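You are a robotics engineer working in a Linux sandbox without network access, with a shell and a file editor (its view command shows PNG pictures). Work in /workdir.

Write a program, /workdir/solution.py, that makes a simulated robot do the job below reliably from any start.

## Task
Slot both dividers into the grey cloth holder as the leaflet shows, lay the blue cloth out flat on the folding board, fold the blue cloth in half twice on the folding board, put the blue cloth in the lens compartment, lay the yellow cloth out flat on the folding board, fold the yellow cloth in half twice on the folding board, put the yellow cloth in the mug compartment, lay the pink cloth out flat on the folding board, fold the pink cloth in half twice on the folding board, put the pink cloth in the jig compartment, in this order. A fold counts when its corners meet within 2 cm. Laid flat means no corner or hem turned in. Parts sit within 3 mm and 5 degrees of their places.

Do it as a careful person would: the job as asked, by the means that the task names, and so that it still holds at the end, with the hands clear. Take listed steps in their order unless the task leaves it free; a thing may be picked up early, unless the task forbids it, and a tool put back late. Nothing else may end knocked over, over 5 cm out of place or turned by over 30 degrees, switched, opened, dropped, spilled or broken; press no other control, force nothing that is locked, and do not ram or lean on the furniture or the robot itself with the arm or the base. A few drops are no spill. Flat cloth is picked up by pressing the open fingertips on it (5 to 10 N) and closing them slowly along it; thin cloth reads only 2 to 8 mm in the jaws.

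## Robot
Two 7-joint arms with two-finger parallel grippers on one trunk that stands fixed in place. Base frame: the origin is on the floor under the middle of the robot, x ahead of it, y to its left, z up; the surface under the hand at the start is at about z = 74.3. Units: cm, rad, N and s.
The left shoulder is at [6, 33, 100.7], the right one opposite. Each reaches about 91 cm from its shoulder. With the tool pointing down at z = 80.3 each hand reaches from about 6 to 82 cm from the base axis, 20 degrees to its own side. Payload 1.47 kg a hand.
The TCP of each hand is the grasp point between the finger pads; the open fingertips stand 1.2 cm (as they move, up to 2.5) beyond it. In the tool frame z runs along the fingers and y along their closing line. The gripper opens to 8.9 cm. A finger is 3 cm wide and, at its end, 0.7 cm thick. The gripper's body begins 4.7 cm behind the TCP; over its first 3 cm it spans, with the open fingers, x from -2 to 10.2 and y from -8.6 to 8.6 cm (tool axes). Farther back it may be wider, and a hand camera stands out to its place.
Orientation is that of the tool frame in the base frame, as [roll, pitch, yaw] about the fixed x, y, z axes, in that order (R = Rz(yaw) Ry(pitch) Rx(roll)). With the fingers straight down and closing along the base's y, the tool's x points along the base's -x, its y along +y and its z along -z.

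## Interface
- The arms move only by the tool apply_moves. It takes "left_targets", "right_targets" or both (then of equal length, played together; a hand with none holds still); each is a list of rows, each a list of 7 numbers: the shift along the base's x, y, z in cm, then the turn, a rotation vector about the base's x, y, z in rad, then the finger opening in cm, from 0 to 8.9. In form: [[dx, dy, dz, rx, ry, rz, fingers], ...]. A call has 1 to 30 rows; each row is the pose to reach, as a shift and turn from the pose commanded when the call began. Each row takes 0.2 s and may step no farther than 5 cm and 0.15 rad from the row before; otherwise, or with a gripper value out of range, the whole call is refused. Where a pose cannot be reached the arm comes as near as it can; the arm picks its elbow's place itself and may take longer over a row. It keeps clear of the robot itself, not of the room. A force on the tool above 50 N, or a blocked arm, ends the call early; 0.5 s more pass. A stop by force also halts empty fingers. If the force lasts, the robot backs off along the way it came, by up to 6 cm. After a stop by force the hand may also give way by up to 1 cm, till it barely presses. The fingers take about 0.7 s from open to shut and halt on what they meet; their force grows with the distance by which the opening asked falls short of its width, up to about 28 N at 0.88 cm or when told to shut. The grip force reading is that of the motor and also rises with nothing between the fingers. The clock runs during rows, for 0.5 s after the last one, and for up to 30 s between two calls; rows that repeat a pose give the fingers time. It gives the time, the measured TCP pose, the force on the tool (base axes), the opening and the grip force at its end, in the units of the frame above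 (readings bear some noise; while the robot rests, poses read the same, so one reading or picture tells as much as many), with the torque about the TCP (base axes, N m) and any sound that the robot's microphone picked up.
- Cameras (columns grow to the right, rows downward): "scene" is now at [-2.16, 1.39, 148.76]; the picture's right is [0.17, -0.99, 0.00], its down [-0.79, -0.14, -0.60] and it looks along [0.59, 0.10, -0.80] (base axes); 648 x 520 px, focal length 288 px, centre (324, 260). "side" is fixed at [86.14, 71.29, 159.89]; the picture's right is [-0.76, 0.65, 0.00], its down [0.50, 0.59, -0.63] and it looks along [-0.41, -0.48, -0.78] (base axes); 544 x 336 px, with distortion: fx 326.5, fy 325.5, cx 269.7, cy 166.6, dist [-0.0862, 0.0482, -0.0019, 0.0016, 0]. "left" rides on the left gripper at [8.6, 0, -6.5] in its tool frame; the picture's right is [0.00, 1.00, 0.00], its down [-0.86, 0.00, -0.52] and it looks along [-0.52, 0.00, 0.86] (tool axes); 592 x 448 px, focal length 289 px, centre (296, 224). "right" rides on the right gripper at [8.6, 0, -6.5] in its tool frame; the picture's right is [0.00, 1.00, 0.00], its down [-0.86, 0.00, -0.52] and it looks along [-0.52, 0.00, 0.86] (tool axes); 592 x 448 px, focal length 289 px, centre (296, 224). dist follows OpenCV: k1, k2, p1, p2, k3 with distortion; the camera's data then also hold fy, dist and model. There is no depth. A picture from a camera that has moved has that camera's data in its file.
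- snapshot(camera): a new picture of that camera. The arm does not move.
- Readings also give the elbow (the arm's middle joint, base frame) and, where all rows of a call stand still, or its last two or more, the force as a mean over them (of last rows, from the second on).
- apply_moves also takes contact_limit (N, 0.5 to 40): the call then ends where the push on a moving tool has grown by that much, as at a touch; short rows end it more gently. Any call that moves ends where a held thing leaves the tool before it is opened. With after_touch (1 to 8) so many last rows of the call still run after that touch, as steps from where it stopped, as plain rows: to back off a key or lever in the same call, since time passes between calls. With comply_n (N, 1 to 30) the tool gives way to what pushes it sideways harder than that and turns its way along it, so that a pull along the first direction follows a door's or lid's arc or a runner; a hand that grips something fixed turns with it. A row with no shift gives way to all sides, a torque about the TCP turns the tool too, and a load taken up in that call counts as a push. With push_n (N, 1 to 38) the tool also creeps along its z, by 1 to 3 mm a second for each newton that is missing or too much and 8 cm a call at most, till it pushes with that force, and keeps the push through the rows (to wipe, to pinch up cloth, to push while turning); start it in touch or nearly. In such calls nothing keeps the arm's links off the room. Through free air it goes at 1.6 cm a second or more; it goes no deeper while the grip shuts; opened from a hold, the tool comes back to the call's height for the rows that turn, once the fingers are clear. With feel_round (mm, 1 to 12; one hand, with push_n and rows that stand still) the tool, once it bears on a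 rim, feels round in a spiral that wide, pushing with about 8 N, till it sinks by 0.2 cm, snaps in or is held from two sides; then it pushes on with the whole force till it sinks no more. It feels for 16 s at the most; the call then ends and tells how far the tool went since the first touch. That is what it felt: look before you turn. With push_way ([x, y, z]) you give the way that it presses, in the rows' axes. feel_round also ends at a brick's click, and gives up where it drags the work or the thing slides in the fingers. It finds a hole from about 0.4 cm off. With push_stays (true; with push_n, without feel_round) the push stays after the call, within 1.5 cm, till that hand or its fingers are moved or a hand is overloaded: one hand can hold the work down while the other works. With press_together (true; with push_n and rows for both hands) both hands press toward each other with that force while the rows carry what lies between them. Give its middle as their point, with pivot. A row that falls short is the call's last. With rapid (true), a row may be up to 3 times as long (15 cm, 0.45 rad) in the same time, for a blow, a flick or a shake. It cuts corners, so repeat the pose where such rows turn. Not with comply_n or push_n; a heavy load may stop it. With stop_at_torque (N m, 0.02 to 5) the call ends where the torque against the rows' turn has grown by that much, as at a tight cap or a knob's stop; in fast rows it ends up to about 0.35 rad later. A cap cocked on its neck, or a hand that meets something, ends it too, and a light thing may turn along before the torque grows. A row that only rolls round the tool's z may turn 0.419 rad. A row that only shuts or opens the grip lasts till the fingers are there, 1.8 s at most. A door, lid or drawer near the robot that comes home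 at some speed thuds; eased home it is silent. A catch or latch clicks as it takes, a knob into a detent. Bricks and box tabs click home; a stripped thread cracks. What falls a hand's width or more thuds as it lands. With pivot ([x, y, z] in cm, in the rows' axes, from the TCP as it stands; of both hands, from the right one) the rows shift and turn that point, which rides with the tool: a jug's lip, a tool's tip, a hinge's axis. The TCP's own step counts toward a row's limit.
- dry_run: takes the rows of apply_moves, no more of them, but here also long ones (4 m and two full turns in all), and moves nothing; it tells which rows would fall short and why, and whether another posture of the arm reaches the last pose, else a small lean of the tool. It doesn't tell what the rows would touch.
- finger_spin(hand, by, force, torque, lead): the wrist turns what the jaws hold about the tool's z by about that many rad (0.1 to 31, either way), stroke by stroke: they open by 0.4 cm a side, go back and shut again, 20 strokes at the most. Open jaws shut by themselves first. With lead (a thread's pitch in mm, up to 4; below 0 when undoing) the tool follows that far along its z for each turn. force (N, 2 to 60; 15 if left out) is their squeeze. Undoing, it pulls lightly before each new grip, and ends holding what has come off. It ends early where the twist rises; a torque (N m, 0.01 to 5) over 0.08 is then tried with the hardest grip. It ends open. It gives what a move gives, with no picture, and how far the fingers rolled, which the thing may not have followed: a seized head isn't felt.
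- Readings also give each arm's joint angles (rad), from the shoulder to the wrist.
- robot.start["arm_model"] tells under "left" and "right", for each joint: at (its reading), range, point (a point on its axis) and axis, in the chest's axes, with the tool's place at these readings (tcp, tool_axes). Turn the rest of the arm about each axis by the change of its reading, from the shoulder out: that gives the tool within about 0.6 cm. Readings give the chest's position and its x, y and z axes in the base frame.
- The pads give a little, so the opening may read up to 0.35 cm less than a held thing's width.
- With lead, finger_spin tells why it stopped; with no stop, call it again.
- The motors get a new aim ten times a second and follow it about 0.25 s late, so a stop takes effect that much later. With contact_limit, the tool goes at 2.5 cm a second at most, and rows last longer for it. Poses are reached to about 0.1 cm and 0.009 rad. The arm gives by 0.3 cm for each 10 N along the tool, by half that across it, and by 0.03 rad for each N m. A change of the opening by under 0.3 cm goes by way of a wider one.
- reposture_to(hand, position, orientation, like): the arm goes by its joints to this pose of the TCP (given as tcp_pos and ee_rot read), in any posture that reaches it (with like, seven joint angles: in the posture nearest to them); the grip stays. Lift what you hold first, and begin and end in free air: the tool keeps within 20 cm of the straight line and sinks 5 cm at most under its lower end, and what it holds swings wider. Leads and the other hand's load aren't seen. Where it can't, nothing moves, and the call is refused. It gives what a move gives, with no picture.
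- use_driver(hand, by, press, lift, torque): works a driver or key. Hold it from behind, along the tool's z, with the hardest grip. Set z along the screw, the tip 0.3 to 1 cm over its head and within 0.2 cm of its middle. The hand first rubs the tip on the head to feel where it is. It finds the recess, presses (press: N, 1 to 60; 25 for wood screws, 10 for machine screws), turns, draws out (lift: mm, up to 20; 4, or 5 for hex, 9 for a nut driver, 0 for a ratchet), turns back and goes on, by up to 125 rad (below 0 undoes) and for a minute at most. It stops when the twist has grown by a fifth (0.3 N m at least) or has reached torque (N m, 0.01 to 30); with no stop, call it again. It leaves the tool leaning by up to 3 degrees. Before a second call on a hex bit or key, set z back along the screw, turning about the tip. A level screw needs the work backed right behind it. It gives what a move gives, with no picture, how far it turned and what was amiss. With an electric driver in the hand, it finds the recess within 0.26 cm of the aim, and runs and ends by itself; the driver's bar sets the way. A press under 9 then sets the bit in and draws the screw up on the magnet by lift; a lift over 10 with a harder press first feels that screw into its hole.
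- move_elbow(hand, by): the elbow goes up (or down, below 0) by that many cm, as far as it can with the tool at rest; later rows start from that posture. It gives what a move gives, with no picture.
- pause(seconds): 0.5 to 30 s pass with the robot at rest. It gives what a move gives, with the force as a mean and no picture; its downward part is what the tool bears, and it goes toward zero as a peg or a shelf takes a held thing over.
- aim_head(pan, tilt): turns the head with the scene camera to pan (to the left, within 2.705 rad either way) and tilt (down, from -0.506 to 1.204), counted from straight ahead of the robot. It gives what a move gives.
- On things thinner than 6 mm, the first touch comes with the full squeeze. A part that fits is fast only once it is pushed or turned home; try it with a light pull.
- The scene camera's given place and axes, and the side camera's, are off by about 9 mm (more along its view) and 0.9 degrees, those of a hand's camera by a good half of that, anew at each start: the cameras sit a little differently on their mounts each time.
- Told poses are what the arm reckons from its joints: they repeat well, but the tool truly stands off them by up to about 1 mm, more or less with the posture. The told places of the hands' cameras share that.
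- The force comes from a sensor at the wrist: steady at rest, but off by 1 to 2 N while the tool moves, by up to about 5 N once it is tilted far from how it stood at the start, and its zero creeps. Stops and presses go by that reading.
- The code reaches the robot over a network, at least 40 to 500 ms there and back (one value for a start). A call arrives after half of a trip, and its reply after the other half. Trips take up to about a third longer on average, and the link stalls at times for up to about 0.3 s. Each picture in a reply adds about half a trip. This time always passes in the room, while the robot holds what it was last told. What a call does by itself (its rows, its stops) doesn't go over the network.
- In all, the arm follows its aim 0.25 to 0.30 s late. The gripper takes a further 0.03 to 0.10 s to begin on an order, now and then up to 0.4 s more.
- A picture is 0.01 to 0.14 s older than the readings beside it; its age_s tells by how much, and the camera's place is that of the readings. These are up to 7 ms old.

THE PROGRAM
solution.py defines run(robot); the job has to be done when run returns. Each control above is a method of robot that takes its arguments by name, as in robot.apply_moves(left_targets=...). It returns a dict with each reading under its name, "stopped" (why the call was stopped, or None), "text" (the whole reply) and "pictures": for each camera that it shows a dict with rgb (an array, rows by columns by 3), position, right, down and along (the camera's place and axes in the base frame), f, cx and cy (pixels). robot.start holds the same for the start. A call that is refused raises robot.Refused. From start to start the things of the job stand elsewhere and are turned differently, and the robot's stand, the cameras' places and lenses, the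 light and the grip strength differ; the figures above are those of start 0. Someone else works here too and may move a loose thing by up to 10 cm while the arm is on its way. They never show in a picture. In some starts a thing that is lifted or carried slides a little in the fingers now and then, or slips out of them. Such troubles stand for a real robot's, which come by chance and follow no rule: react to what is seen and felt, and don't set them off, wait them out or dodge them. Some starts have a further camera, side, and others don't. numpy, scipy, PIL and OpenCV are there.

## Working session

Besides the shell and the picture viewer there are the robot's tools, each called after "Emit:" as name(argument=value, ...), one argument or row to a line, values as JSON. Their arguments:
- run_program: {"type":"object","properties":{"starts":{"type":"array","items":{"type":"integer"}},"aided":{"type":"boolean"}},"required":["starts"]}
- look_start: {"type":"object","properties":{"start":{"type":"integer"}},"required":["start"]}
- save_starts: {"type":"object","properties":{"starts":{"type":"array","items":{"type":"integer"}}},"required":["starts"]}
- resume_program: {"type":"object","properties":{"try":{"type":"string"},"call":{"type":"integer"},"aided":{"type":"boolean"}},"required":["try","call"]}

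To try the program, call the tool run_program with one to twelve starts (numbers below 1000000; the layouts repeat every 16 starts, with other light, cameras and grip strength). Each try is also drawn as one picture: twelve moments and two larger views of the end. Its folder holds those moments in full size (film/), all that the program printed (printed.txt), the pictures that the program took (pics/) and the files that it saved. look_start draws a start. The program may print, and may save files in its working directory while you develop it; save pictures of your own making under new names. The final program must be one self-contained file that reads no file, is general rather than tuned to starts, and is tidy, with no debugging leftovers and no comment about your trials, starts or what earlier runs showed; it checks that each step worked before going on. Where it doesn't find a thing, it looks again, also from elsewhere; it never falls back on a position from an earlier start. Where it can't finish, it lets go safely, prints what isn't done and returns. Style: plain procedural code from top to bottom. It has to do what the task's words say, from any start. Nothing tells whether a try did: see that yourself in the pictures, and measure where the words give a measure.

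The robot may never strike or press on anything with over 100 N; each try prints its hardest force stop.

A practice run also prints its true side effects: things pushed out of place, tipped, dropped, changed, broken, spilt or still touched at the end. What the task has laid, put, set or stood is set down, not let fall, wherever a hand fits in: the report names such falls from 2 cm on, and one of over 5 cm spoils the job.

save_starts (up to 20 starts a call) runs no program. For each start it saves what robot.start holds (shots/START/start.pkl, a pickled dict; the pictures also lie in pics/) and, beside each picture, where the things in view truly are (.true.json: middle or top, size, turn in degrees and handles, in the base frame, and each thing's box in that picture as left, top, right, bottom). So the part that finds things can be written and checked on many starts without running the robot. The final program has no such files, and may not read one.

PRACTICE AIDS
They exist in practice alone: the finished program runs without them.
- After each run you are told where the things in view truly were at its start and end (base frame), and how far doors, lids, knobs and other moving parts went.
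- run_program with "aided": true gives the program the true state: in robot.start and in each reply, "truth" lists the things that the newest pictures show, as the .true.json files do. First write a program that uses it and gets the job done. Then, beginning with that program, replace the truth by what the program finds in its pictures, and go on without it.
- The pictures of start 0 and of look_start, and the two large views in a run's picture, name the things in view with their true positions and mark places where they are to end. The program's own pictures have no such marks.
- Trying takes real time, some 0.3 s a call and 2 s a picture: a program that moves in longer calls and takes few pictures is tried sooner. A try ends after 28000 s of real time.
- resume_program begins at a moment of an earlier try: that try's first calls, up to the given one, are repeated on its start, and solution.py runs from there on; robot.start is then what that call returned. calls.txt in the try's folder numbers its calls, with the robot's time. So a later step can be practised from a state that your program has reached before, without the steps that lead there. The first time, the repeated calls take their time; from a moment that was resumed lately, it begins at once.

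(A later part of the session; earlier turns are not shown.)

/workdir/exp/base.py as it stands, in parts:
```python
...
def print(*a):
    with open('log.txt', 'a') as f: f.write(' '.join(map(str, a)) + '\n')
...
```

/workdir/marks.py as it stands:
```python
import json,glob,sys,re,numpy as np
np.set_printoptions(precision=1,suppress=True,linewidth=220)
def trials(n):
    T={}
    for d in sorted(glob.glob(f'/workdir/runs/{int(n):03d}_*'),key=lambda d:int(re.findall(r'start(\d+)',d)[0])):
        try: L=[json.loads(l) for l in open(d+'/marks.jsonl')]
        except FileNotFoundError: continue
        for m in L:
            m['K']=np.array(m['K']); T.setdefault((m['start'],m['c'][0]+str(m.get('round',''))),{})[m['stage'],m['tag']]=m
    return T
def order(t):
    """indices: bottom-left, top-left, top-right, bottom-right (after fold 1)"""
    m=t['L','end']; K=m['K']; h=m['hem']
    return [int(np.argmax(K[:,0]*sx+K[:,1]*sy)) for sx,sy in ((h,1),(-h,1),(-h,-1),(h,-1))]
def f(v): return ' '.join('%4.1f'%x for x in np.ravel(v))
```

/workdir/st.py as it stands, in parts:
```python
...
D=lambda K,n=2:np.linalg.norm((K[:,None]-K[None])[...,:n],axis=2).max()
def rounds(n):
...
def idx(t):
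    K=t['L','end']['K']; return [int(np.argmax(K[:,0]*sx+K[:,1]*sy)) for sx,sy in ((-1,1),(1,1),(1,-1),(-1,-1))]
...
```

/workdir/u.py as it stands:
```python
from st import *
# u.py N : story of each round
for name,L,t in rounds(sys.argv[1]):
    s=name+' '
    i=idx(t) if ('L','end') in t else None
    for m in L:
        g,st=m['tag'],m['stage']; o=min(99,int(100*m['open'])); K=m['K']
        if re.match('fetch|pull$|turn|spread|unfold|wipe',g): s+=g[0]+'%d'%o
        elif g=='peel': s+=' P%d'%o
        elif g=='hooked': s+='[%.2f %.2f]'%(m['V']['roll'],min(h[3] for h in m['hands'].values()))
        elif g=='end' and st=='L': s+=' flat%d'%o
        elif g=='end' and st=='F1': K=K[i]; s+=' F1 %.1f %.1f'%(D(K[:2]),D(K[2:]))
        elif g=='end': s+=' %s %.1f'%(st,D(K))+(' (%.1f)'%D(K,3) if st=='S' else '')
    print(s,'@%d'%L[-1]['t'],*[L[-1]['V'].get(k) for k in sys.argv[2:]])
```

```bash
cd /workdir; python3 u.py 55 | sed 's/ P[0-9]*\(\[[^]]*\]\)*/ P/g' | cut -c1-300
```

```text
224b0 f47t59t74s79 flat98 F1 1.4 1.4 P @519
224b1 s70 flat99 F1 0.9 1.1 F2 2.4 P P @953
224b2 s74 flat98 F1 1.5 0.5 F2 2.2 P P @1300
224b3 s59t63 Pt28s27t27s28t49s49t48s48t50s51 flat96 F1 1.1 0.4 F2 1.0 S 1.4 (1.9) @2243
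224y0 f31s72 @2361
225b0 f53t92s96 flat99 F1 1.0 1.2 F2 1.7 S 1.6 (1.8)u27 P P @737
225b1 t24p26p27p26p27 Pt38s38t39s41t37s37t45s45t42s43t42t43s44t56s68t92s92t97s96t96s96 flat97 F1 0.8 1.3 F2 1.0 @2310
226b0 f44s78 flat99 F1 1.3 0.4 F2 1.7 S 2.2 (2.4) @521
226y0 f32s55t60s50t81s82t96 flat97 F1 0.1 1.9 P @1074
226y1 s73 flat97 F1 2.1 0.7 P @1383
226y2 t28s28t28s30t50s50t95s96t95s94t95s95 flat96 F1 1.1 1.4 F2 2.2 S 2.5 (2.6)u26 @2296
228b0 f50t90s97 flat99 F1 0.8 2.0 P @469
228b1 s69 flat99 F1 1.7 0.8 F2 1.3 S 1.0 (1.1) @769
228y0 f31s56 flat99 F1 0.9 1.5 F2 1.3 S 1.5 (1.7) @1101
228p0 f99t92s92 flat99 F1 0.8 0.7 F2 0.9 S 1.6 (1.7)u26 P P @1613
228p1 s81 flat99 F1 0.9 1.2 F2 1.4 S 1.6 (1.8)u27 P P @2099
228p2 s31t38s38 @2318
229b0 f44s77 flat99 F1 1.4 0.7 F2 2.1 S 2.3 (2.3)u28 P P @654
229b1 s68t90 flat96 F1 2.2 1.1 P @946
229b2 s74t97 flat96 F1 1.0 1.1 F2 1.6 S 0.7 (1.4) @1281
229y0 f32s63 flat99 F1 1.1 0.7 F2 4.8 S 2.5 (4.1)u27 P P @1859
229y1 t32s32t34s35t68s69t94s94 @2317
230b0 f50t80s90 flat99 F1 0.9 1.3 F2 1.3 S 1.0 (1.4) @603
230y0 f33s65t65s70 flat99 F1 0.9 0.6 F2 1.0 S 3.5 (3.5) @1076
230p0 f52t87s86 flat99 F1 0.6 0.7 F2 0.7 S 1.1 (1.5)u27 P P @1611
230p1 s22s21s22s22 Ps21s22s24s25t26s28t30s32 @2331
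231b0 f44t87s87 flat99 F1 0.4 1.0 F2 0.5 S 0.8 (1.5)u27 P P @713
231b1 s66t74s75t83s84t96s98 flat98 F1 0.8 1.0 P @1287
231b2 s72 flat99 F1 1.7 2.0 F2 2.7 S 2.1 (2.2)u26 P P @1794
231b3 t32s33t33s33t69s69t82s82t88s88 @2364
232b0 f47t93s95t99s99t99s99t99s99t99s99t99s99t99s99t99s99t99s99t99s99t99s99t99s99t99s99t99s99t99s99t99s99t99s99t99 @2296
234b0 f52s69 flat99 @363
234b1  flat99 @496
234b2  flat99 F1 1.6 0.2 F2 1.2 S 1.1 (1.1) @713
234y0 f32s56t95 flat96 F1 0.5 1.3 F2 2.7 S 3.1 (3.2) @1112
234p0 f53t84s83 flat99 F1 0.6 2.1 P @1381
234p1 s32t39s40t38s39t35s36t37s39 Ps30t33s34t37s39 @2298
238b0 f46t87s89 flat99 F1 0.9 1.0 F2 1.3 S 1.1 (1.2) @634
238y0 f32f35t50s53t64s66 flat99 F1 0.3 1.4 F2 2.1 P P @1158
238y1 s70 flat96 F1 0.3 0.6 F2 0.9 S 2.6 (2.6)u26 P P @1721
238y2 t26s27t68s74t92s92t93s94t94s92t95 @2293
239b0 f49t93s94 flat99 F1 0.8 1.2 F2 1.2 S 1.1 (1.2) @577
239y0 f34f35s62t74s75 flat98 F1 1.3 1.6 F2 1.2 S 1.1 (1.1) @1022
239p0 f54s95 flat99 F1 1.8 0.6 F2 2.1 P P @1417
239p1 s80 flat99 F1 1.1 1.6 F2 1.3 S 1.2 (1.6)u28 P P @1841
239p2 s68t97 flat97 F1 0.9 1.4 F2 1.8 S 2.1 (2.1)u26 P @2298
```

```bash
cd /workdir && python3 d30.py 55 F1,F2,Send
```

```text
224b1 +1 F1 -0.7  0.6|-0.2  1.1  F2 -0.6  0.8| 1.5  0.1|-0.9 -0.2  D 2.4  m 0 
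224b2 -1 F1 -0.4 -0.3|-1.0  1.1  F2 -0.5 -0.2|-1.9 -0.5|-1.0 -2.0  D 2.2  m 0 
224b3 -1 F1 -0.2  0.4|-0.4 -1.0  F2 -0.3  0.3|-0.4 -0.1|-0.6  0.8  Send -0.1  0.0|-0.8 -0.1|-1.1  0.8  D 1.0 1.4 m 0 0
225b0 +1 F1 -0.3 -1.0|-1.2 -0.2  F2  0.6 -1.4| 0.7 -0.3| 0.6  0.3  Send  1.0 -1.2| 0.8  0.1| 0.6  0.4  D 1.7 1.6 m 0 0
225b1 +1 F1  0.0 -0.8|-0.9  1.0  F2 -0.1 -0.6|-0.2  0.4|-0.7 -0.4  D 1.0  m 0 
226b0 -1 F1  0.3  0.2|-0.9  0.9  F2  0.4  0.2| 0.9 -0.2| 0.9 -1.4  Send  1.9  0.8| 1.9  0.5| 2.1 -0.7  D 1.7 2.2 m 0 0
226y2 -1 F1  0.3 -1.4|-1.0 -0.5  F2  0.7 -1.3| 0.7 -0.6|-0.3  0.7  Send  0.6 -0.7| 0.4  0.2|-1.1  1.2  D 2.2 2.5 m 0 0
228b1 -1 F1  0.4  0.7|-1.5  0.9  F2  0.8  0.6| 0.7  0.2| 0.5 -0.7  Send  0.7  0.3| 0.2 -0.1| 0.2 -0.6  D 1.3 1.0 m 0 0
228y0 +1 F1  0.3  0.8|-1.2  0.9  F2  0.5  0.8| 0.2  0.5|-0.1 -0.4  Send  0.9 -0.4| 0.4 -0.4| 0.1 -1.5  D 1.3 1.5 m 0 0
228p0 +1 F1 -0.1  0.8|-0.7  0.2  F2 -0.1  0.7| 0.2  0.6|-0.4  0.8  Send -0.4  1.3|-0.3  1.2|-0.9  1.3  D 0.9 1.6 m 0 0
228p1 -1 F1 -0.4  1.1|-0.7  0.6  F2 -0.2  1.1|-0.9  1.0|-1.3  0.6  Send -0.1  0.7|-1.0  0.7|-1.5  0.6  D 1.4 1.6 m 0 0
229b0 -1 F1  0.1 -0.7|-1.4  0.2  F2  0.6 -0.8| 1.7  0.0| 2.1 -0.2  Send  0.7 -1.3| 1.7 -0.4| 2.2 -0.6  D 2.1 2.3 m 0 0
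229b2 +1 F1  0.7  0.7|-1.1  0.1  F2  1.3  0.9| 1.1  0.3| 0.7  0.4  Send  0.5  0.0| 0.1 -0.4| 0.0 -0.5  D 1.6 0.7 m 0 0
229y0 +1 F1 -0.3  1.1|-0.1 -0.7  F2 -0.3  1.2|-4.8 -0.1|-1.2  0.6  Send  1.1  0.9| 0.1  1.6|-0.9  2.3  D 4.8 2.5 m 0 1
230b0 +1 F1  0.2  0.9|-1.0  0.8  F2 -0.1  1.0| 0.1  0.4|-0.8 -0.1  Send  0.0  0.6| 0.0  0.4|-0.8  0.0  D 1.3 1.0 m 0 0
230y0 +1 F1 -0.2  0.9|-0.6  0.2  F2 -0.2  0.8| 0.6  0.3|-0.3  0.7  Send  1.7  2.5| 2.6  2.3| 2.4  2.4  D 1.0 3.5 m 0 0
230p0 +1 F1 -0.2  0.6|-0.7  0.2  F2 -0.1  0.7| 0.0  0.4|-0.5  0.4  Send -0.1  1.0| 0.1  0.6|-0.4  1.0  D 0.7 1.1 m 0 0
231b0 +1 F1  0.1  0.4|-0.9  0.5  F2  0.1  0.3| 0.4  0.3| 0.0  0.0  Send  0.5 -0.2| 0.7 -0.3| 0.5 -0.2  D 0.5 0.8 m 0 0
231b2 -1 F1  1.1  1.7|-1.4  0.9  F2  1.0  1.9| 1.0  0.3| 0.6 -0.8  Send  0.9  1.6| 1.2  0.4| 0.5 -0.5  D 2.7 2.1 m 0 0
234b2 -1 F1 -0.2  0.0|-1.0  1.2  F2 -0.1  0.1| 0.2  0.2|-0.3 -0.9  Send -0.1  0.3| 0.4  0.3|-0.4 -0.5  D 1.2 1.1 m 0 0
234y0 +1 F1  0.2  0.5|-1.1  0.7  F2  0.4  0.6|-2.1 -0.5|-0.8 -0.3  Send  1.0  0.1|-2.1 -0.3|-0.8  0.5  D 2.7 3.1 m 0 1
238b0 +1 F1 -0.8  0.4|-0.9  0.4  F2 -0.6  0.0| 0.7  0.0| 0.3  0.0  Send -0.4  0.1| 0.7  0.0| 0.4  0.2  D 1.3 1.1 m 0 0
238y0 +1 F1 -0.1  0.3|-1.2  0.8  F2 -0.2  0.3| 0.5 -1.7| 0.2 -1.4  D 2.1  m 0 
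238y1 -1 F1 -0.3 -0.5|-0.3  0.0  F2 -0.3 -0.5|-0.6 -0.7|-0.5  0.0  Send -0.8  0.5| 1.2 -0.2|-0.8  1.4  D 0.9 2.6 m 0 0
239b0 +1 F1 -0.2  0.8|-0.6  1.0  F2 -0.2  0.8|-0.1  0.5|-0.9 -0.2  Send -0.4  1.0|-0.3  0.8|-0.7  0.4  D 1.2 1.1 m 0 0
239y0 +1 F1  0.2  1.3|-1.2  1.1  F2  0.5  1.1| 0.0  1.0| 0.1  0.0  Send  0.7  0.1| 0.0  0.1|-0.3 -0.3  D 1.2 1.1 m 0 0
239p0 -1 F1  0.6 -0.1|-1.4  1.1  F2  0.5  0.1| 0.5 -0.5|-0.3 -1.8  D 2.1  m 0 
239p1 +1 F1  0.1  1.1|-1.1  1.1  F2  0.3  1.0| 0.4  0.5| 0.2 -0.3  Send  0.6  0.0| 0.3 -0.5| 0.1 -1.1  D 1.3 1.2 m 0 0
239p2 +1 F1  0.4 -0.8|-1.2  0.7  F2  0.5 -0.6|-1.3 -0.4|-1.2 -0.8  Send  0.2  0.2|-1.7  0.3|-1.9  0.1  D 1.8 2.1 m 0 0
      F1 20 -0.0  0.4|-0.9  0.5   sd  0.3  0.7| 0.3  0.5
       R 20  0.2  0.4|-0.4  0.5   sd  0.5  0.8| 0.4  0.5
     F2h 20  0.0  0.4|-1.3  0.3|-2.4 -0.2   sd  0.4  0.7| 0.7  0.5| 0.9  0.7
     F2o 20  0.1  0.4| 0.1  0.3|-0.3 -0.1   sd  0.4  0.7| 0.6  0.4| 0.6  0.6
      F2 20  0.1  0.4| 0.1  0.2|-0.2 -0.1   sd  0.4  0.7| 0.6  0.4| 0.6  0.6
      Sr 19  0.2  0.5| 0.2  0.4|-0.1  0.3   sd  0.4  0.6| 0.6  0.5| 0.6  0.7
      Sp 19  0.3  0.4| 0.3  0.3|-0.1  0.3   sd  0.4  0.4| 0.7  0.3| 0.7  0.3
   Sheld 19  0.4  0.0| 0.5 -0.1| 0.1 -0.2   sd  0.5  0.3| 0.9  0.3| 0.9  0.3
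 Spinned 19  0.4  0.0| 0.4 -0.1| 0.1 -0.5   sd  0.6  0.4| 0.9  0.4| 0.9  0.5
    Sout 19  0.3  0.3| 0.3  0.2|-0.1  0.0   sd  0.6  0.6| 0.9  0.6| 0.9  0.8
    Send 19  0.3  0.4| 0.3  0.3|-0.1  0.2   sd  0.7  0.7| 0.9  0.7| 1.0  0.9
```

```bash
cd /workdir && cat > tr.py <<'EOF'
from st import *
for a in sys.argv[1].split(','):
  n,w,stg=a.split(':')
  for name,L,t in rounds(n):
    if name.strip()!=w: continue
    i=idx(t); r=t['F2','ready']['K'][i]; sg=1
    if r[0,0]<r[3,0]: i=i[::-1]; sg=-1
    print(a,sg); h='left' if stg=='F2' else 'right'
    for m in L:
        if m['stage']==stg and m['tag'] not in('gap','pat'):
            K=m['K'][i]; H=np.array(m['hands'][h]); o=np.array([*H[:2],0]) if m['tag'] in('pinched','apex','held','up','pinned') else np.array([*K[3,:2],0])
            print('  %-8s'%m['tag'],'|'.join(f(k-o) for k in (K[2:] if stg=='F2' else K)),' hand',f(H[:3]),H[3])
EOF
python3 tr.py 55:229y0:F2,55:234y0:F2,55:224b2:F2,54:222p1:F2,55:231b0:F2,55:230p0:F2,55:230y0:S,55:226b0:S,55:238y1:S,55:231b0:S
```

```text
55:229y0:F2 1
  shoved    0.2  0.6  0.1| 0.0  0.0  0.2  hand -3.0 36.0 30.0 8.88
  ready     0.2  0.6  0.1| 0.0  0.0  0.2  hand -3.0 36.0 30.0 8.88
  pinched  -0.6 -4.8  0.5|-2.9 -5.0  1.2  hand -18.2  3.5  0.6 0.33
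  apex     -0.7 -4.8  9.3|-0.5 -5.3 11.8  hand -8.6  3.5  9.6 0.33
  held     -0.8 -4.7  1.4| 2.0 -4.9  2.6  hand  0.4  3.5  1.8 0.33
  out      -3.5  0.3  1.6| 0.0  0.0  1.9  hand  3.4  3.5  7.0 2.41
  end      -3.6  0.7  1.6| 0.0  0.0  0.8  hand -6.1  7.4 19.4 8.88
55:234y0:F2 1
  shoved    1.1 -0.8  0.1| 0.0  0.0  0.2  hand -2.9 36.0 30.0 8.88
  ready     1.1 -0.8  0.1| 0.0  0.0  0.2  hand -2.9 36.0 30.0 8.88
  pinched   0.2 -4.9  0.1|-1.5 -4.9  1.6  hand -18.1  3.6  0.6 0.29
  apex     -0.7 -4.8  9.4|-0.8 -4.9 11.3  hand -7.8  3.9  9.6 0.29
  held     -0.8 -4.5  2.5| 0.2 -4.8  3.9  hand  1.5  4.0  1.8 0.29
  out      -1.2 -0.1  1.9| 0.0  0.0  1.4  hand  4.4  4.0  7.0 2.37
  end      -1.3  0.2  1.2| 0.0  0.0  0.8  hand -5.7  7.5 19.5 8.88
55:224b2:F2 -1
  shoved    0.8  1.1  0.2| 0.0  0.0 -0.9  hand -12.2 -2.5 31.2 8.84
  ready     0.8  1.1  0.2| 0.0  0.0 -0.9  hand -12.2 -2.5 31.2 8.84
  pinched  -1.6  5.3 -0.6|-2.2  4.0  0.8  hand -18.3 -4.4  0.6 0.36
  apex     -1.3  5.7  9.6|-1.5  4.2 10.9  hand -8.3 -4.7  9.5 0.36
  held     -0.4  5.9  2.3| 0.3  4.5  3.3  hand  1.2 -5.0  1.8 0.36
  out      -1.1  1.5  2.4| 0.0  0.0  2.5  hand  4.0 -5.0  7.1 2.44
  end      -0.9  1.5  2.1| 0.0  0.0  1.9  hand -6.5 -2.9 19.6 8.88
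54:222p1:F2 1
  shoved    0.2 -0.2 -0.1| 0.0  0.0 -0.9  hand -12.0  2.5 31.1 8.84
  ready     0.2 -0.2 -0.1| 0.0  0.0 -0.9  hand -12.0  2.5 31.1 8.84
  pinched   0.1 -5.0 -0.0|-1.9 -4.9  1.7  hand -18.7 -0.9  0.6 0.29
  apex     -1.0 -5.0  9.1|-1.4 -4.9 11.6  hand -8.0 -1.0  9.6 0.29
  held     -1.4 -4.7  2.4| 0.3 -5.0  4.1  hand  1.5 -1.2  1.8 0.29
  out      -2.6  0.4  2.6| 0.0  0.0  3.3  hand  4.0 -1.2  7.0 2.39
  end      -2.5  0.4  1.3| 0.0  0.0  1.2  hand -6.2  2.4 19.5 8.89
55:231b0:F2 1
  shoved    0.5 -0.5 -0.6| 0.0  0.0 -1.7  hand -2.9 36.0 29.9 8.88
  ready     0.5 -0.5 -0.6| 0.0  0.0 -1.7  hand -2.9 36.0 29.9 8.88
  pinched  -1.9 -5.7  2.7|-2.7 -4.7  2.3  hand -17.8  7.1  0.6 0.23
  apex      0.0 -5.8 12.4|-1.0 -4.9 12.5  hand -8.4  7.2  9.6 0.23
  held      2.5 -5.5  3.8| 1.5 -4.9  4.4  hand  0.9  7.3  1.7 0.23
  out       0.4 -0.3  0.9| 0.0  0.0  1.7  hand  3.8  7.3  7.0 2.39
  end       0.4 -0.3  0.8| 0.0  0.0  1.6  hand -5.6 11.2 19.5 8.88
55:230p0:F2 1
  shoved    0.2 -0.2 -0.8| 0.0  0.0 -1.7  hand -12.4  7.4 31.2 8.89
  ready     0.2 -0.2 -0.8| 0.0  0.0 -1.7  hand -12.4  7.4 31.2 8.89
  pinched  -2.5 -5.7  2.1|-3.1 -5.0  1.1  hand -17.9  3.7  0.6 0.23
  apex     -0.5 -5.9 12.3|-3.3 -4.2 10.9  hand -8.3  3.8  9.6 0.23
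  held      2.2 -5.7  3.7| 0.8 -5.5  4.2  hand  1.1  4.0  1.7 0.23
  out       0.5  0.1  0.4| 0.0  0.0  1.2  hand  3.9  3.9  7.0 2.43
  end       0.5  0.0  0.4| 0.0  0.0  1.1  hand -6.1  7.3 19.5 8.89
55:230y0:S 1
  shoved    0.6  0.2 -0.5|-0.4  0.3 -0.1| 0.2 -0.5 -0.2| 0.0  0.0  0.4  hand -2.9 -35.9 30.0 8.85
  shoved    0.5  0.3 -0.2|-0.4  0.3  0.3| 0.2 -0.4  0.1| 0.0  0.0  0.7  hand -2.9 -35.9 30.0 8.85
  ready     0.5  0.3 -0.2|-0.4  0.3  0.3| 0.2 -0.4  0.1| 0.0  0.0  0.7  hand -2.9 -35.9 30.0 8.85
  pinched  -0.3 -2.2 -0.0|-0.9 -2.6  1.6|-0.7 -3.3  1.4|-0.8 -2.7  2.1  hand -17.9 -10.1  0.7 0.46
  up       -2.0  0.3 19.2|-2.3  0.4 20.8|-3.4  0.4 20.4|-2.7  0.1 21.2  hand -9.5 -49.0 19.5 0.42
  held     -0.5  0.6  0.2|-2.3  0.5  2.3|-3.4  0.5  1.8|-2.8  0.2  2.7  hand -9.4 -43.5  1.1 0.42
  pinned   -0.5 -0.7  0.7|-2.3  0.8  2.5|-3.2  0.6  2.3|-2.8  0.4  2.8  hand -9.5 -42.3  0.9 2.55
  out       2.2 -1.4  0.9| 0.6  0.5  2.4|-0.4  0.2  2.3| 0.0  0.0  2.8  hand -9.5 -41.4  6.0 2.55
  end       2.4 -2.4  0.9| 0.7  0.1  0.4|-0.2 -0.1  0.4| 0.0  0.0  0.9  hand -11.2 -44.4 19.5 8.89
55:226b0:S -1
  shoved   -1.1 -1.0 -0.8|-1.4 -0.5 -0.5|-1.0  0.0 -0.1| 0.0  0.0  1.2  hand -3.0 -36.0 30.0 8.84
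  ready    -1.1 -1.0 -0.8|-1.4 -0.5 -0.5|-1.0  0.0 -0.1| 0.0  0.0  1.2  hand -3.0 -36.0 30.0 8.84
  pinched  -1.3  0.7  2.1|-2.3  2.1  3.5|-2.1  2.6  3.4|-1.6  2.6  3.0  hand -17.9 18.5  0.7 0.52
  up        0.9  0.6 21.4| 2.2  1.0 23.1| 2.5  0.7 22.9| 2.5  0.4 22.4  hand -2.8 -32.0 19.6 0.49
  held      1.0  0.7  2.8| 2.2  1.2  4.2| 2.6  1.0  4.0| 2.6  0.6  3.6  hand -2.7 -26.3  1.0 0.52
  pinned    1.0  1.4  2.0| 2.7  1.4  3.2| 2.7  1.2  3.4| 2.9  0.4  2.4  hand -3.0 -25.1  0.7 2.61
  out      -1.6  1.5  1.1|-0.2  1.5  2.0|-0.2  1.2  2.5| 0.0  0.0  2.1  hand -2.8 -24.4  5.7 2.61
  end      -2.1  0.7  0.1|-0.2  1.5  0.7|-0.2  1.2  0.9| 0.0  0.0  1.1  hand -10.7 -25.8 19.5 8.87
55:238y1:S -1
  shoved    0.4  0.4 -0.9| 0.7  0.0 -0.3| 1.3  1.1 -0.1| 0.0  0.0 -0.4  hand -17.9 -11.9 31.6 8.88
  ready     0.4  0.4 -0.9| 0.7  0.0 -0.3| 1.3  1.1 -0.1| 0.0  0.0 -0.4  hand -17.9 -11.9 31.6 8.88
  pinched  -1.1  2.2  2.0|-0.9  1.9  1.9|-0.8  3.7  0.6|-2.0  1.7  3.2  hand -18.2 -4.4  0.6 0.44
  up        2.4  0.5 21.3| 2.0  0.4 21.2| 3.6 -0.0 20.8| 1.6  0.8 22.8  hand -2.7 -49.0 19.6 0.44
  held      2.3  0.6  2.7| 1.9  0.4  2.5| 3.3 -0.2  2.6| 1.5  0.9  4.1  hand -2.6 -43.4  1.0 0.44
  pinned    2.1  1.4  3.0| 1.6  0.9  3.0| 3.6  0.7  2.5| 1.7  1.1  3.7  hand -2.7 -42.3  0.8 2.6
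  out       0.7 -0.2  1.8|-0.1 -0.5  2.3| 1.8 -1.2  2.2| 0.0  0.0  2.5  hand -2.7 -41.6  5.8 2.6
  end       0.8 -1.4  0.7| 0.0 -0.9  0.8| 2.0 -1.6  0.2| 0.0  0.0  0.7  hand -11.2 -45.0 19.6 8.83
55:231b0:S 1
  shoved    1.0  0.1 -1.0| 0.4  0.0 -0.6| 0.3 -0.2 -0.3| 0.0  0.0  0.5  hand -3.0 -35.9 30.0 8.83
  ready     1.0  0.1 -1.0| 0.4  0.0 -0.6| 0.3 -0.2 -0.3| 0.0  0.0  0.5  hand -3.0 -35.9 30.0 8.83
  pinched  -1.2 -2.4  2.2|-1.8 -2.6  3.0|-1.8 -2.7  3.4|-1.9 -2.4  3.7  hand -17.9 -4.8  0.7 0.39
  up       -2.3  0.5 21.5|-2.5  0.6 22.4|-2.7  0.5 22.7|-2.6  0.5 23.0  hand -9.4 -31.9 19.6 0.39
  held     -2.3  0.7  2.9|-2.5  0.9  3.9|-2.7  0.8  4.2|-2.6  0.8  4.5  hand -9.4 -26.3  1.1 0.39
  pinned   -1.8  1.4  3.1|-2.3  1.3  3.5|-2.7  1.3  3.7|-2.4  0.7  4.3  hand -9.4 -25.2  0.9 2.55
  out       0.5  0.2  0.3| 0.0  0.0  0.7|-0.2 -0.1  0.9| 0.0  0.0  1.9  hand -9.5 -24.5  6.0 2.55
  end       0.5  0.2  0.3| 0.0  0.0  0.8|-0.2 -0.1  0.9| 0.0  0.0  1.7  hand -11.3 -28.9 19.5 8.88
```

```bash
cd /workdir && cat > d40.py <<'EOF'
from st import *
R=[];S=[]
for n in sys.argv[1].split(','):
  for name,L,t in rounds(n):
    if ('F2','end') not in t or ('L','end') not in t: continue
    i=idx(t); r=t['F2','ready']['K'][i]; sg=1
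    if r[0,0]<r[3,0]: i=i[::-1]; sg=-1
    r=t['F2','ready']['K'][i]; p=t['F2','pinched']; P=p['K'][i]; e=t['F2','end']['K'][i]; f1=t['F1','end']['K'][i]
    np_=sum(m['tag']=='pinched' and m['stage']=='F2' for m in L); ns=sum(m['tag']=='stroked' for m in L)
    R.append((p['hands']['left'][3],'%s:%s o%.2f n%d st%d F1z %.1f %.1f rdy %4.1f %4.1f pin %4.1f %4.1f K2x %4.1f D %.1f%s'%(n,name,p['hands']['left'][3],np_,ns,f1[2,2],f1[3,2],r[2,2],r[3,2],P[2,2],P[3,2],(e[2]-e[3])[0],D(e),' *'*int(D(e)>2.05))))
    if ('S','end') in t:
        p=t['S','pinched']; P=p['K'][i]; E=t['S','end']['K'][i]
        S.append((p['hands']['right'][3],'%.2f:%.1f>%.1f%s'%(p['hands']['right'][3],D(e),D(E),'*'*int(D(E)-D(e)>.75))))
for _,s in sorted(R): print(s)
print(' '.join(s for _,s in sorted(S)))
EOF
python3 d40.py 54,55
```

```text
54:212b0 o0.23 n3 st0 F1z 0.5 0.6 rdy -1.0 -1.3 pin  3.2  1.4 K2x  1.0 D 2.9 *
54:221y1 o0.23 n3 st0 F1z 1.0 0.0 rdy  1.0 -0.9 pin  3.1  2.2 K2x  0.5 D 1.4
55:225b0 o0.23 n1 st0 F1z 0.4 0.1 rdy -0.6 -1.7 pin  2.5  1.8 K2x  0.1 D 1.7
55:225b1 o0.23 n1 st0 F1z 0.2 0.1 rdy -0.4 -1.6 pin  1.8  1.1 K2x  0.5 D 1.0
55:228p0 o0.23 n1 st1 F1z 0.3 0.1 rdy -1.0 -1.8 pin  2.3  1.2 K2x  0.6 D 0.9
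55:230b0 o0.23 n1 st1 F1z 0.2 0.1 rdy -0.8 -2.0 pin  2.7  2.1 K2x  0.9 D 1.3
55:230p0 o0.23 n1 st1 F1z 0.4 0.1 rdy -0.8 -1.7 pin  2.1  1.1 K2x  0.5 D 0.7
55:231b0 o0.23 n1 st1 F1z 0.3 0.2 rdy -0.6 -1.7 pin  2.7  2.3 K2x  0.4 D 0.5
55:234b2 o0.23 n1 st0 F1z 0.2 0.5 rdy -0.5 -0.6 pin  1.4  1.9 K2x  0.5 D 1.2
54:208b0 o0.25 n2 st2 F1z 0.4 0.1 rdy -2.4 -2.8 pin  0.0 -2.7 K2x  8.7 D 12.8 *
54:214y0 o0.25 n2 st1 F1z 0.6 0.1 rdy -0.9 -1.9 pin  2.6  1.9 K2x  0.6 D 0.8
54:215p0 o0.25 n2 st0 F1z 0.3 0.1 rdy -0.9 -1.2 pin  2.5  1.1 K2x  1.1 D 1.7
55:239b0 o0.25 n1 st1 F1z 0.2 0.2 rdy -0.6 -0.9 pin  2.8  2.2 K2x  0.8 D 1.2
55:239p0 o0.25 n1 st1 F1z 0.2 0.1 rdy -0.4 -1.3 pin  2.1  1.2 K2x  0.8 D 2.1 *
55:239p1 o0.25 n1 st0 F1z 0.1 0.1 rdy -0.4 -1.2 pin  2.1  2.8 K2x  0.2 D 1.3
54:213p0 o0.27 n1 st2 F1z 0.4 0.2 rdy -0.2 -1.1 pin  0.9  1.8 K2x -0.3 D 1.3
54:213y0 o0.27 n1 st2 F1z 0.3 0.1 rdy -0.1 -1.1 pin  0.7  0.7 K2x  0.5 D 1.2
55:228b1 o0.27 n1 st1 F1z 0.2 0.6 rdy -0.2 -0.2 pin  3.8  0.1 K2x  0.2 D 1.3
55:228p1 o0.27 n1 st0 F1z 0.2 0.1 rdy -0.6 -1.2 pin  1.6  0.7 K2x  0.4 D 1.4
55:228y0 o0.27 n1 st1 F1z 0.1 0.1 rdy -0.5 -1.2 pin  2.7  2.3 K2x  0.3 D 1.3
55:230y0 o0.27 n3 st1 F1z 0.3 0.2 rdy -0.7 -1.5 pin  2.6  2.2 K2x  0.9 D 1.0
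54:214b0 o0.28 n2 st0 F1z 0.3 0.1 rdy -0.8 -1.8 pin  2.5  0.7 K2x  0.4 D 1.0
54:214p1 o0.28 n1 st1 F1z 0.6 0.7 rdy -0.1 -0.3 pin  2.4  1.2 K2x  0.5 D 1.4
54:217b0 o0.28 n2 st2 F1z 0.4 0.1 rdy -1.9 -2.4 pin  3.4  1.0 K2x  1.8 D 2.4 *
54:217b1 o0.28 n1 st2 F1z 0.5 0.2 rdy -0.2 -0.9 pin  2.7  1.7 K2x  0.3 D 1.7
54:217p0 o0.28 n1 st1 F1z 0.4 0.1 rdy -0.3 -1.5 pin  2.1  1.7 K2x  0.0 D 1.4
54:223b0 o0.28 n1 st0 F1z 0.7 0.3 rdy -0.2 -1.4 pin  2.1  2.0 K2x  0.1 D 0.9
54:223p1 o0.28 n1 st2 F1z 0.3 0.1 rdy -0.0 -0.7 pin  1.5  2.0 K2x -0.3 D 0.9
54:223y0 o0.28 n1 st1 F1z 0.3 0.1 rdy -0.7 -1.7 pin  2.1  1.5 K2x  0.3 D 0.7
55:224b1 o0.28 n1 st2 F1z 0.1 0.1 rdy -1.3 -1.3 pin  4.4  1.0 K2x  2.4 D 2.4 *
55:224b3 o0.28 n1 st1 F1z 0.4 0.1 rdy -1.0 -1.8 pin  2.9  1.3 K2x  0.2 D 1.0
55:238b0 o0.28 n1 st0 F1z 0.3 0.1 rdy -0.6 -1.8 pin  2.3  1.0 K2x  0.4 D 1.3
55:238y1 o0.28 n1 st1 F1z 0.4 0.1 rdy -1.2 -1.9 pin  2.2  3.1 K2x -0.1 D 0.9
55:239p2 o0.28 n1 st0 F1z 0.3 0.9 rdy -0.1  0.2 pin  1.7  2.1 K2x -0.1 D 1.8
55:239y0 o0.28 n1 st0 F1z 0.3 0.1 rdy -0.2 -0.8 pin  1.9  1.6 K2x -0.1 D 1.2
54:209b0 o0.29 n3 st0 F1z 0.3 0.1 rdy -1.0 -2.1 pin  2.7  0.8 K2x  0.8 D 1.1
54:209y0 o0.29 n1 st0 F1z 0.6 0.9 rdy  0.2  0.4 pin  1.1  1.1 K2x  0.8 D 1.7
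54:209y1 o0.29 n1 st0 F1z 0.6 0.1 rdy  0.3 -1.1 pin  0.2  0.8 K2x -3.0 D 3.6 *
54:210b2 o0.29 n1 st0 F1z 0.8 0.2 rdy  0.0 -1.1 pin  2.9  2.4 K2x -0.1 D 1.2
54:215b0 o0.29 n1 st0 F1z 0.5 0.1 rdy -0.3 -1.4 pin  2.8  1.4 K2x  0.2 D 0.9
54:219b0 o0.29 n1 st0 F1z 0.4 0.1 rdy -0.2 -1.4 pin  1.6  0.8 K2x  0.1 D 1.1
54:221b0 o0.29 n2 st0 F1z 0.4 0.0 rdy -0.4 -0.9 pin  3.9  0.4 K2x  1.4 D 1.4
54:221p0 o0.29 n3 st0 F1z 0.2 0.0 rdy -1.4 -2.7 pin  2.3 -1.4 K2x  0.6 D 1.2
54:222b0 o0.29 n1 st1 F1z 0.4 0.1 rdy -0.4 -1.5 pin  2.2  1.4 K2x  0.4 D 1.5
54:222p1 o0.29 n1 st0 F1z 0.4 0.1 rdy -0.1 -0.9 pin -0.0  1.7 K2x -2.5 D 3.1 *
54:222y0 o0.29 n1 st0 F1z 0.4 0.1 rdy -0.3 -0.8 pin  2.3  1.3 K2x  0.3 D 1.6
55:234y0 o0.29 n1 st1 F1z 0.5 0.8 rdy  0.1  0.2 pin  0.1  1.6 K2x -1.3 D 2.7 *
55:229b2 o0.30 n1 st0 F1z 0.8 0.1 rdy -0.2 -1.4 pin  2.6  1.9 K2x  0.4 D 1.6
54:222p2 o0.31 n1 st0 F1z 0.8 0.1 rdy  0.5 -0.5 pin  1.0 -0.4 K2x -0.8 D 1.7
54:210b1 o0.32 n2 st2 F1z 0.3 0.2 rdy -0.6 -1.6 pin  2.5  0.8 K2x -0.1 D 0.8
54:213b0 o0.32 n2 st0 F1z 0.3 0.1 rdy -0.4 -0.9 pin  0.4  1.1 K2x  1.5 D 1.6
54:217y0 o0.32 n1 st1 F1z 0.5 0.5 rdy -0.3 -0.6 pin  0.5  1.6 K2x -0.1 D 1.4
55:226b0 o0.32 n1 st0 F1z 0.3 0.2 rdy -0.3 -1.1 pin  3.1  0.2 K2x  0.0 D 1.7
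54:212b1 o0.33 n1 st0 F1z 0.6 0.1 rdy -0.1 -1.2 pin  0.4  0.3 K2x  2.1 D 2.6 *
54:219p0 o0.33 n1 st1 F1z 0.6 0.1 rdy -0.3 -1.4 pin  2.8  0.6 K2x  1.3 D 2.0
54:219p1 o0.33 n1 st1 F1z 0.4 0.1 rdy -0.1 -1.0 pin  0.0  0.0 K2x  1.5 D 2.6 *
54:219y0 o0.33 n1 st1 F1z 0.5 0.2 rdy -0.2 -0.7 pin  0.2  0.7 K2x -1.1 D 1.3
55:229b0 o0.33 n2 st0 F1z 0.3 0.1 rdy -0.1 -0.8 pin  0.8  1.1 K2x -0.4 D 2.1 *
55:229y0 o0.33 n1 st0 F1z 0.6 0.8 rdy  0.1  0.2 pin  0.5  1.2 K2x -3.6 D 4.8 *
55:226y2 o0.35 n1 st1 F1z 1.1 0.1 rdy  0.5 -0.8 pin  3.9  1.9 K2x  1.0 D 2.2 *
54:215y0 o0.36 n3 st0 F1z 0.2 0.1 rdy -0.6 -1.8 pin  2.5  2.5 K2x -0.1 D 1.3
55:224b2 o0.36 n1 st1 F1z 0.4 0.5 rdy  0.2 -0.9 pin -0.6  0.8 K2x -0.9 D 2.2 *
55:231b2 o0.37 n1 st1 F1z 1.3 0.3 rdy  0.7 -1.6 pin  0.4  0.9 K2x  0.4 D 2.7 *
55:238y0 o0.37 n1 st0 F1z 0.2 0.2 rdy -0.1 -0.6 pin  1.2  2.3 K2x  0.3 D 2.1 *
0.39:0.5>0.8 0.39:1.4>1.6 0.40:1.2>1.1 0.40:1.3>1.2 0.41:2.1>2.3 0.43:0.9>1.6 0.43:1.2>2.7* 0.43:1.3>1.0 0.43:1.3>1.5 0.43:2.2>2.5 0.44:0.7>0.7 0.44:0.9>0.8 0.44:0.9>1.3 0.44:0.9>1.4 0.44:0.9>2.6* 0.44:1.1>0.5 0.44:1.2>1.1 0.44:1.2>1.8 0.44:1.2>2.0* 0.44:1.3>0.9 0.44:1.3>1.1 0.44:1.3>1.5 0.44:1.4>1.0 0.44:1.4>1.1 0.44:1.5>1.7 0.44:1.6>0.7 0.44:1.6>1.7 0.44:1.7>2.1 0.44:2.7>2.1 0.45:0.8>1.1 0.45:1.2>1.1 0.45:1.4>1.4 0.45:1.8>2.1 0.46:0.7>1.1 0.46:1.0>3.5* 0.46:1.3>1.0 0.47:1.0>1.6 0.48:1.0>1.4 0.48:1.1>1.3 0.48:1.6>1.5 0.48:1.7>1.6 0.49:1.4>2.1* 0.49:1.4>2.4* 0.52:1.3>1.9 0.52:1.7>2.2 0.52:1.7>2.7* 0.52:1.7>2.7* 0.52:2.7>3.1 0.52:3.6>4.1 0.52:4.8>2.5 0.53:1.7>1.8
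```

```bash
cd /workdir && cat > d41.py <<'EOF'
from st import *
R=[]
for n in sys.argv[1].split(','):
  for name,L,t in rounds(n):
    if ('F2','end') not in t or ('L','end') not in t: continue
    i=idx(t); r=t['F2','ready']['K'][i]; sg=1
    if r[0,0]<r[3,0]: i=i[::-1]; sg=-1
    m=[m for m in L if m['tag']=='ready'][0]; r=m['K'][i]; p=[m for m in L if m['tag']=='pinched' and m['stage']=='F2'][0]; P=p['K'][i]; e=t['F2','end']['K'][i]; f1=t['F1','end']['K'][i]
    a,b,c,d=np.array(m['V']['fig'])
    o3=np.hypot(r[3,0]+19,min(r[3,2]+.2,0)); o2=np.hypot(r[2,0]+19,min(r[2,2],0))
    R.append((o2,'%.1f %.1f z%.1f/%.1f s%.1f %s%s o%.2f%s'%(o2,o3,f1[2,2],f1[3,2],b[0]-a[0],'RL'[sg<0],' TUCK' if P[2,2]<1.25 else '     ',p['hands']['left'][3],'*' if D(e)>2.05 else ' ')))
R=[s for _,s in sorted(R)]; k=(len(R)+2)//3
for j in range(k): print(' | '.join(R[j::k]))
EOF
python3 d41.py 52,54,55
```

```text
0.2 1.5 z0.3/0.1 s1.8 L TUCK o0.27  | 1.1 2.0 z0.4/0.5 s1.0 L TUCK o0.36* | 1.4 2.5 z0.4/0.1 s-0.1 R      o0.23 
0.2 1.6 z0.2/0.6 s0.9 L      o0.27  | 1.1 2.1 z0.1/0.1 s-0.1 R      o0.25  | 1.5 1.8 z0.4/0.1 s1.3 R TUCK o0.29*
0.3 1.5 z0.5/1.0 s0.9 R TUCK o0.33* | 1.1 2.1 z0.3/0.1 s0.7 L      o0.25  | 1.5 2.4 z0.3/0.1 s-0.3 R      o0.28 
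0.4 1.6 z0.8/0.1 s0.1 R TUCK o0.31  | 1.1 2.2 z1.3/0.3 s0.3 L TUCK o0.37* | 1.5 2.4 z0.3/0.2 s-0.6 R      o0.23 
0.4 1.3 z0.3/0.1 s0.9 R      o0.25  | 1.1 2.0 z0.3/0.9 s0.9 R      o0.28  | 1.5 2.1 z0.5/0.1 s-0.1 R      o0.29 
0.4 1.9 z0.3/0.1 s0.7 R      o0.28  | 1.1 1.5 z0.1/0.1 s0.9 R      o0.24  | 1.5 2.2 z0.3/0.2 s1.2 R      o0.84 
0.4 1.5 z0.1/0.1 s1.1 L TUCK o0.29* | 1.1 1.7 z0.6/0.9 s1.4 L TUCK o0.29  | 1.6 2.1 z1.0/0.0 s-0.2 R      o0.23 
0.4 1.3 z0.3/0.1 s0.9 L      o0.31  | 1.2 2.4 z0.2/0.1 s0.3 L      o0.25* | 1.6 2.1 z0.5/0.6 s-0.3 R      o0.23*
0.6 1.7 z0.2/0.2 s1.2 R TUCK o0.37* | 1.2 2.4 z0.8/0.2 s-0.2 R      o0.29  | 1.6 2.0 z0.4/0.1 s1.1 L      o0.25*
0.6 1.7 z0.5/0.8 s0.7 R TUCK o0.29* | 1.2 2.4 z0.1/0.1 s-0.8 R      o0.27  | 1.7 2.4 z0.2/0.1 s-0.9 R      o0.23 
0.6 1.5 z0.6/0.1 s0.8 R      o0.24  | 1.2 1.3 z0.8/0.7 s1.2 R      o0.24* | 1.7 2.4 z0.3/0.1 s-0.2 R      o0.28 
0.6 1.4 z0.9/0.5 s1.1 R TUCK o0.32* | 1.2 2.1 z1.1/0.1 s0.5 L      o0.35* | 1.7 1.6 z0.4/0.1 s0.8 L      o0.84*
0.7 1.6 z0.2/0.1 s1.2 R      o0.28  | 1.2 2.0 z0.6/0.7 s-0.5 R      o0.28  | 1.7 1.8 z0.3/0.1 s0.8 L TUCK o0.88 
0.7 1.4 z0.4/0.3 s1.0 L TUCK o0.32  | 1.2 2.0 z0.4/0.1 s0.9 L      o0.29  | 1.7 2.3 z0.4/0.1 s-0.4 R      o0.23 
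0.7 1.8 z0.3/0.1 s1.1 R      o0.28  | 1.2 1.9 z0.2/0.1 s1.6 L      o0.27  | 1.8 2.4 z0.6/0.1 s-0.0 R      o0.25 
0.7 1.6 z0.4/0.1 s1.7 L TUCK o0.33* | 1.3 2.2 z0.2/0.1 s0.1 R      o0.23  | 1.8 2.3 z0.2/0.2 s-0.8 R      o0.25 
0.8 1.8 z0.6/0.1 s1.1 L TUCK o0.29* | 1.3 2.2 z0.3/0.2 s0.6 L      o0.32  | 1.8 2.1 z0.4/0.1 s0.7 R      o0.24*
0.8 2.1 z0.3/0.1 s0.8 L TUCK o1.04* | 1.3 2.1 z0.8/0.1 s1.7 R      o0.30  | 1.8 2.4 z0.4/0.1 s-0.4 L      o0.28 
0.8 2.1 z0.4/0.2 s0.9 R TUCK o0.27  | 1.3 1.9 z0.5/0.2 s-0.0 L TUCK o0.33  | 1.9 1.6 z0.3/0.1 s-0.8 R      o0.25 
0.8 1.4 z0.5/0.1 s1.1 R TUCK o0.30  | 1.3 2.6 z0.2/0.1 s-0.4 L      o0.25  | 1.9 1.8 z0.1/0.1 s0.2 R      o0.28*
0.9 1.5 z0.4/0.0 s1.5 L      o0.23  | 1.4 2.3 z0.5/0.5 s-0.3 R TUCK o0.32  | 1.9 2.3 z0.6/0.1 s-0.9 R      o0.33 
0.9 1.6 z0.3/0.1 s1.0 R      o0.25  | 1.4 2.4 z0.4/0.1 s-0.5 R      o0.28  | 2.0 2.5 z0.3/0.1 s-0.1 R      o0.23 
1.0 2.1 z0.2/0.5 s1.2 L      o0.23  | 1.4 1.3 z1.1/0.1 s0.6 L      o0.28  | 2.0 2.2 z0.6/0.8 s-0.0 R TUCK o0.33*
1.0 1.9 z0.6/0.1 s1.0 L TUCK o0.33* | 1.4 2.1 z0.4/0.1 s-0.1 R      o0.29  | 2.0 2.6 z0.3/0.1 s-0.4 R      o0.23 
1.0 1.5 z0.4/0.1 s1.0 R      o0.29  | 1.4 2.3 z0.4/0.1 s-0.0 R      o0.29  | 2.5 2.7 z0.4/0.1 s-2.7 L      o0.28 
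1.0 2.2 z0.3/0.2 s1.1 L      o0.25  | 1.4 2.4 z0.7/0.3 s-0.4 R      o0.28 
1.0 2.3 z0.5/0.2 s-0.2 L      o0.28  | 1.4 2.3 z0.2/0.0 s-0.0 R      o0.85 
```

```bash
cd /workdir && cat > d42.py <<'EOF'
from st import *
R=[]
for n in sys.argv[1].split(','):
  for name,L,t in rounds(n):
    if ('S','end') not in t or ('L','end') not in t: continue
    i=idx(t); r=t['F2','ready']['K'][i]; sg=1
    if r[0,0]<r[3,0]: i=i[::-1]; sg=-1
    m=t['S','ready']; r=m['K'][i]; p=t['S','pinched']; P=p['K'][i]; e=t['F2','end']['K'][i]; E=t['S','end']['K'][i]
    if D(e)>2.3: continue
    o=np.hypot(r[:,0]+19,np.minimum(r[:,2]+.2-.2*np.arange(4),0))
    R.append((o.min(),'%s z%4.1f pz %s o%.2f m%d %.1f>%.1f%s'%(' '.join('%.1f'%x for x in o),r[0,2],' '.join('%.0f'%abs(x) for x in P[:,2]),p['hands']['right'][3],m['V']['misses'],D(e),D(E),'*' if D(E)>2.05 else ' ')))
R=[s for _,s in sorted(R)]; k=(len(R)+1)//2
for j in range(k): print(' | '.join(R[j::k]))
EOF
python3 d42.py 52,54,55
```

```text
0.0 0.9 0.4 0.5 z-0.2 pz 0 2 1 2 o0.46 m0 1.0>3.5* | 1.3 2.1 1.9 2.3 z-0.7 pz 2 3 3 4 o0.44 m0 1.4>1.1 
1.4 0.7 0.2 1.8 z 0.5 pz 2 1 1 2 o0.52 m0 1.7>2.7* | 1.3 1.3 1.5 2.0 z-1.3 pz 1 2 2 3 o0.53 m0 1.7>1.8 
1.6 1.7 0.4 1.9 z-1.6 pz 2 3 2 4 o0.52 m0 1.7>2.7* | 1.3 1.8 1.3 2.3 z-0.6 pz 2 3 3 4 o0.49 m0 2.0>2.2*
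1.7 0.5 1.3 2.9 z-1.1 pz 2 2 3 2 o0.43 m0 2.2>2.5* | 1.3 1.6 1.6 2.4 z-0.6 pz 1 2 3 4 o0.48 m0 1.0>1.4 
1.1 1.8 0.6 1.9 z-0.5 pz 2 3 2 4 o0.49 m0 1.4>2.4* | 1.7 1.5 1.3 2.2 z-0.9 pz 2 2 3 4 o0.44 m0 0.9>1.3 
1.7 0.7 1.2 1.8 z-0.0 pz 2 2 2 3 o0.44 m0 1.5>1.7  | 1.8 1.9 1.4 1.6 z-1.0 pz 2 2 2 3 o0.44 m0 1.4>1.0 
1.7 1.3 0.7 2.1 z-0.9 pz 2 2 1 3 o0.44 m0 0.9>2.6* | 1.8 1.4 1.9 2.1 z-0.2 pz 3 2 3 4 o0.48 m0 1.3>1.3 
1.6 1.8 0.7 2.0 z-0.9 pz 2 3 2 4 o0.52 m0 1.3>1.9  | 1.4 2.2 2.2 2.5 z-1.0 pz 2 3 3 4 o0.43 m0 0.9>1.6 
2.1 0.7 1.8 2.5 z-0.4 pz 3 2 3 4 o0.48 m0 1.7>1.6  | 1.5 2.3 2.1 1.5 z-0.9 pz 2 3 3 3 o0.40 m0 1.2>1.1 
1.6 0.8 1.1 2.2 z-1.2 pz 1 1 2 3 o0.43 m1 1.2>2.7* | 2.3 1.6 1.8 1.5 z-0.5 pz 3 2 3 3 o0.44 m0 1.2>1.8 
1.8 1.0 0.8 1.9 z-0.4 pz 3 2 2 4 o0.44 m0 1.6>1.7  | 1.5 1.6 1.6 2.3 z-0.9 pz 2 3 3 4 o0.44 m0 1.1>0.5 
1.1 1.4 0.9 1.9 z-0.3 pz 2 3 2 3 o0.48 m0 1.4>1.6  | 1.5 2.0 2.0 2.3 z-1.0 pz 2 3 3 4 o0.39 m0 0.5>0.8 
1.4 2.1 1.8 0.9 z-0.5 pz 2 3 3 3 o0.43 m0 1.3>1.0  | 1.5 1.6 1.8 1.9 z-0.8 pz 2 3 3 4 o0.47 m0 1.0>1.6 
1.7 0.9 1.8 1.7 z-0.8 pz 2 2 2 3 o0.41 m0 2.1>2.3* | 1.6 1.8 1.6 2.3 z-0.8 pz 2 3 3 4 o0.45 m0 0.8>1.1 
1.6 2.1 0.9 2.3 z-1.4 pz 2 3 3 4 o0.40 m0 1.7>1.9  | 1.6 2.0 1.6 2.6 z-0.1 pz 2 3 3 4 o0.44 m0 1.7>2.1*
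1.9 1.9 1.4 0.9 z-0.6 pz 2 2 2 2 o0.44 m0 1.3>0.9  | 1.7 2.1 1.6 2.4 z-0.9 pz 2 3 2 3 o0.44 m0 1.2>2.0 
0.9 2.1 2.0 1.2 z-0.5 pz 2 3 3 3 o0.45 m0 1.2>1.1  | 2.0 2.2 1.6 2.4 z-1.4 pz 2 3 2 4 o0.45 m0 1.4>1.4 
2.1 2.4 1.9 0.9 z-0.8 pz 2 3 3 3 o0.52 m0 1.7>2.2* | 1.8 2.3 1.6 2.0 z-0.6 pz 2 3 2 3 o0.47 m0 1.0>1.1 
1.3 0.9 1.3 1.7 z-0.2 pz 2 2 3 3 o0.48 m0 1.1>1.3  | 2.6 2.0 2.2 1.7 z-1.3 pz 3 3 3 3 o0.45 m0 1.8>2.1*
1.2 2.1 1.7 1.0 z-0.6 pz 2 3 3 3 o0.40 m0 1.3>1.2  | 1.7 2.4 1.8 2.4 z-1.4 pz 2 3 3 4 o0.45 m0 1.4>1.5 
1.8 1.9 2.0 1.1 z-0.8 pz 2 3 3 3 o0.44 m0 1.2>1.1  | 2.2 1.7 2.0 2.0 z-1.6 pz 3 3 3 3 o0.44 m0 1.3>1.5 
2.3 1.1 2.0 2.7 z-1.5 pz 3 2 3 4 o0.49 m0 1.4>2.1* | 2.5 2.0 1.8 2.4 z-1.2 pz 3 3 2 4 o0.44 m0 0.9>1.4 
1.6 1.9 1.1 2.1 z-0.8 pz 2 3 3 4 o0.40 m0 1.2>1.8  | 1.8 2.5 2.2 2.5 z-1.3 pz 2 3 3 4 o0.46 m0 0.7>1.1 
1.1 2.1 1.5 2.0 z-0.6 pz 2 3 3 4 o0.48 m0 1.6>1.5  | 1.8 2.1 2.1 2.7 z-1.1 pz 2 3 3 4 o0.44 m0 0.7>0.7 
1.5 2.3 2.0 1.2 z-0.7 pz 2 3 3 3 o0.43 m0 1.3>1.5  | 2.6 2.5 2.7 1.9 z-1.8 pz 2 3 3 3 o0.44 m0 0.9>0.8 
1.2 2.2 1.7 1.2 z-0.8 pz 2 3 3 3 o0.46 m0 1.3>1.0  | 2.1 2.2 2.2 2.4 z-0.7 pz 3 3 3 4 o0.44 m0 1.3>1.1 
1.2 2.0 1.4 1.5 z-1.1 pz 2 3 3 3 o0.44 m0 1.6>0.7  | 2.6 2.7 2.3 2.3 z-1.8 pz 3 3 3 3 o0.43 m0 0.9>1.0 
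1.3 2.3 2.2 1.8 z-0.6 pz 2 3 3 3 o0.39 m0 1.4>1.6 
```

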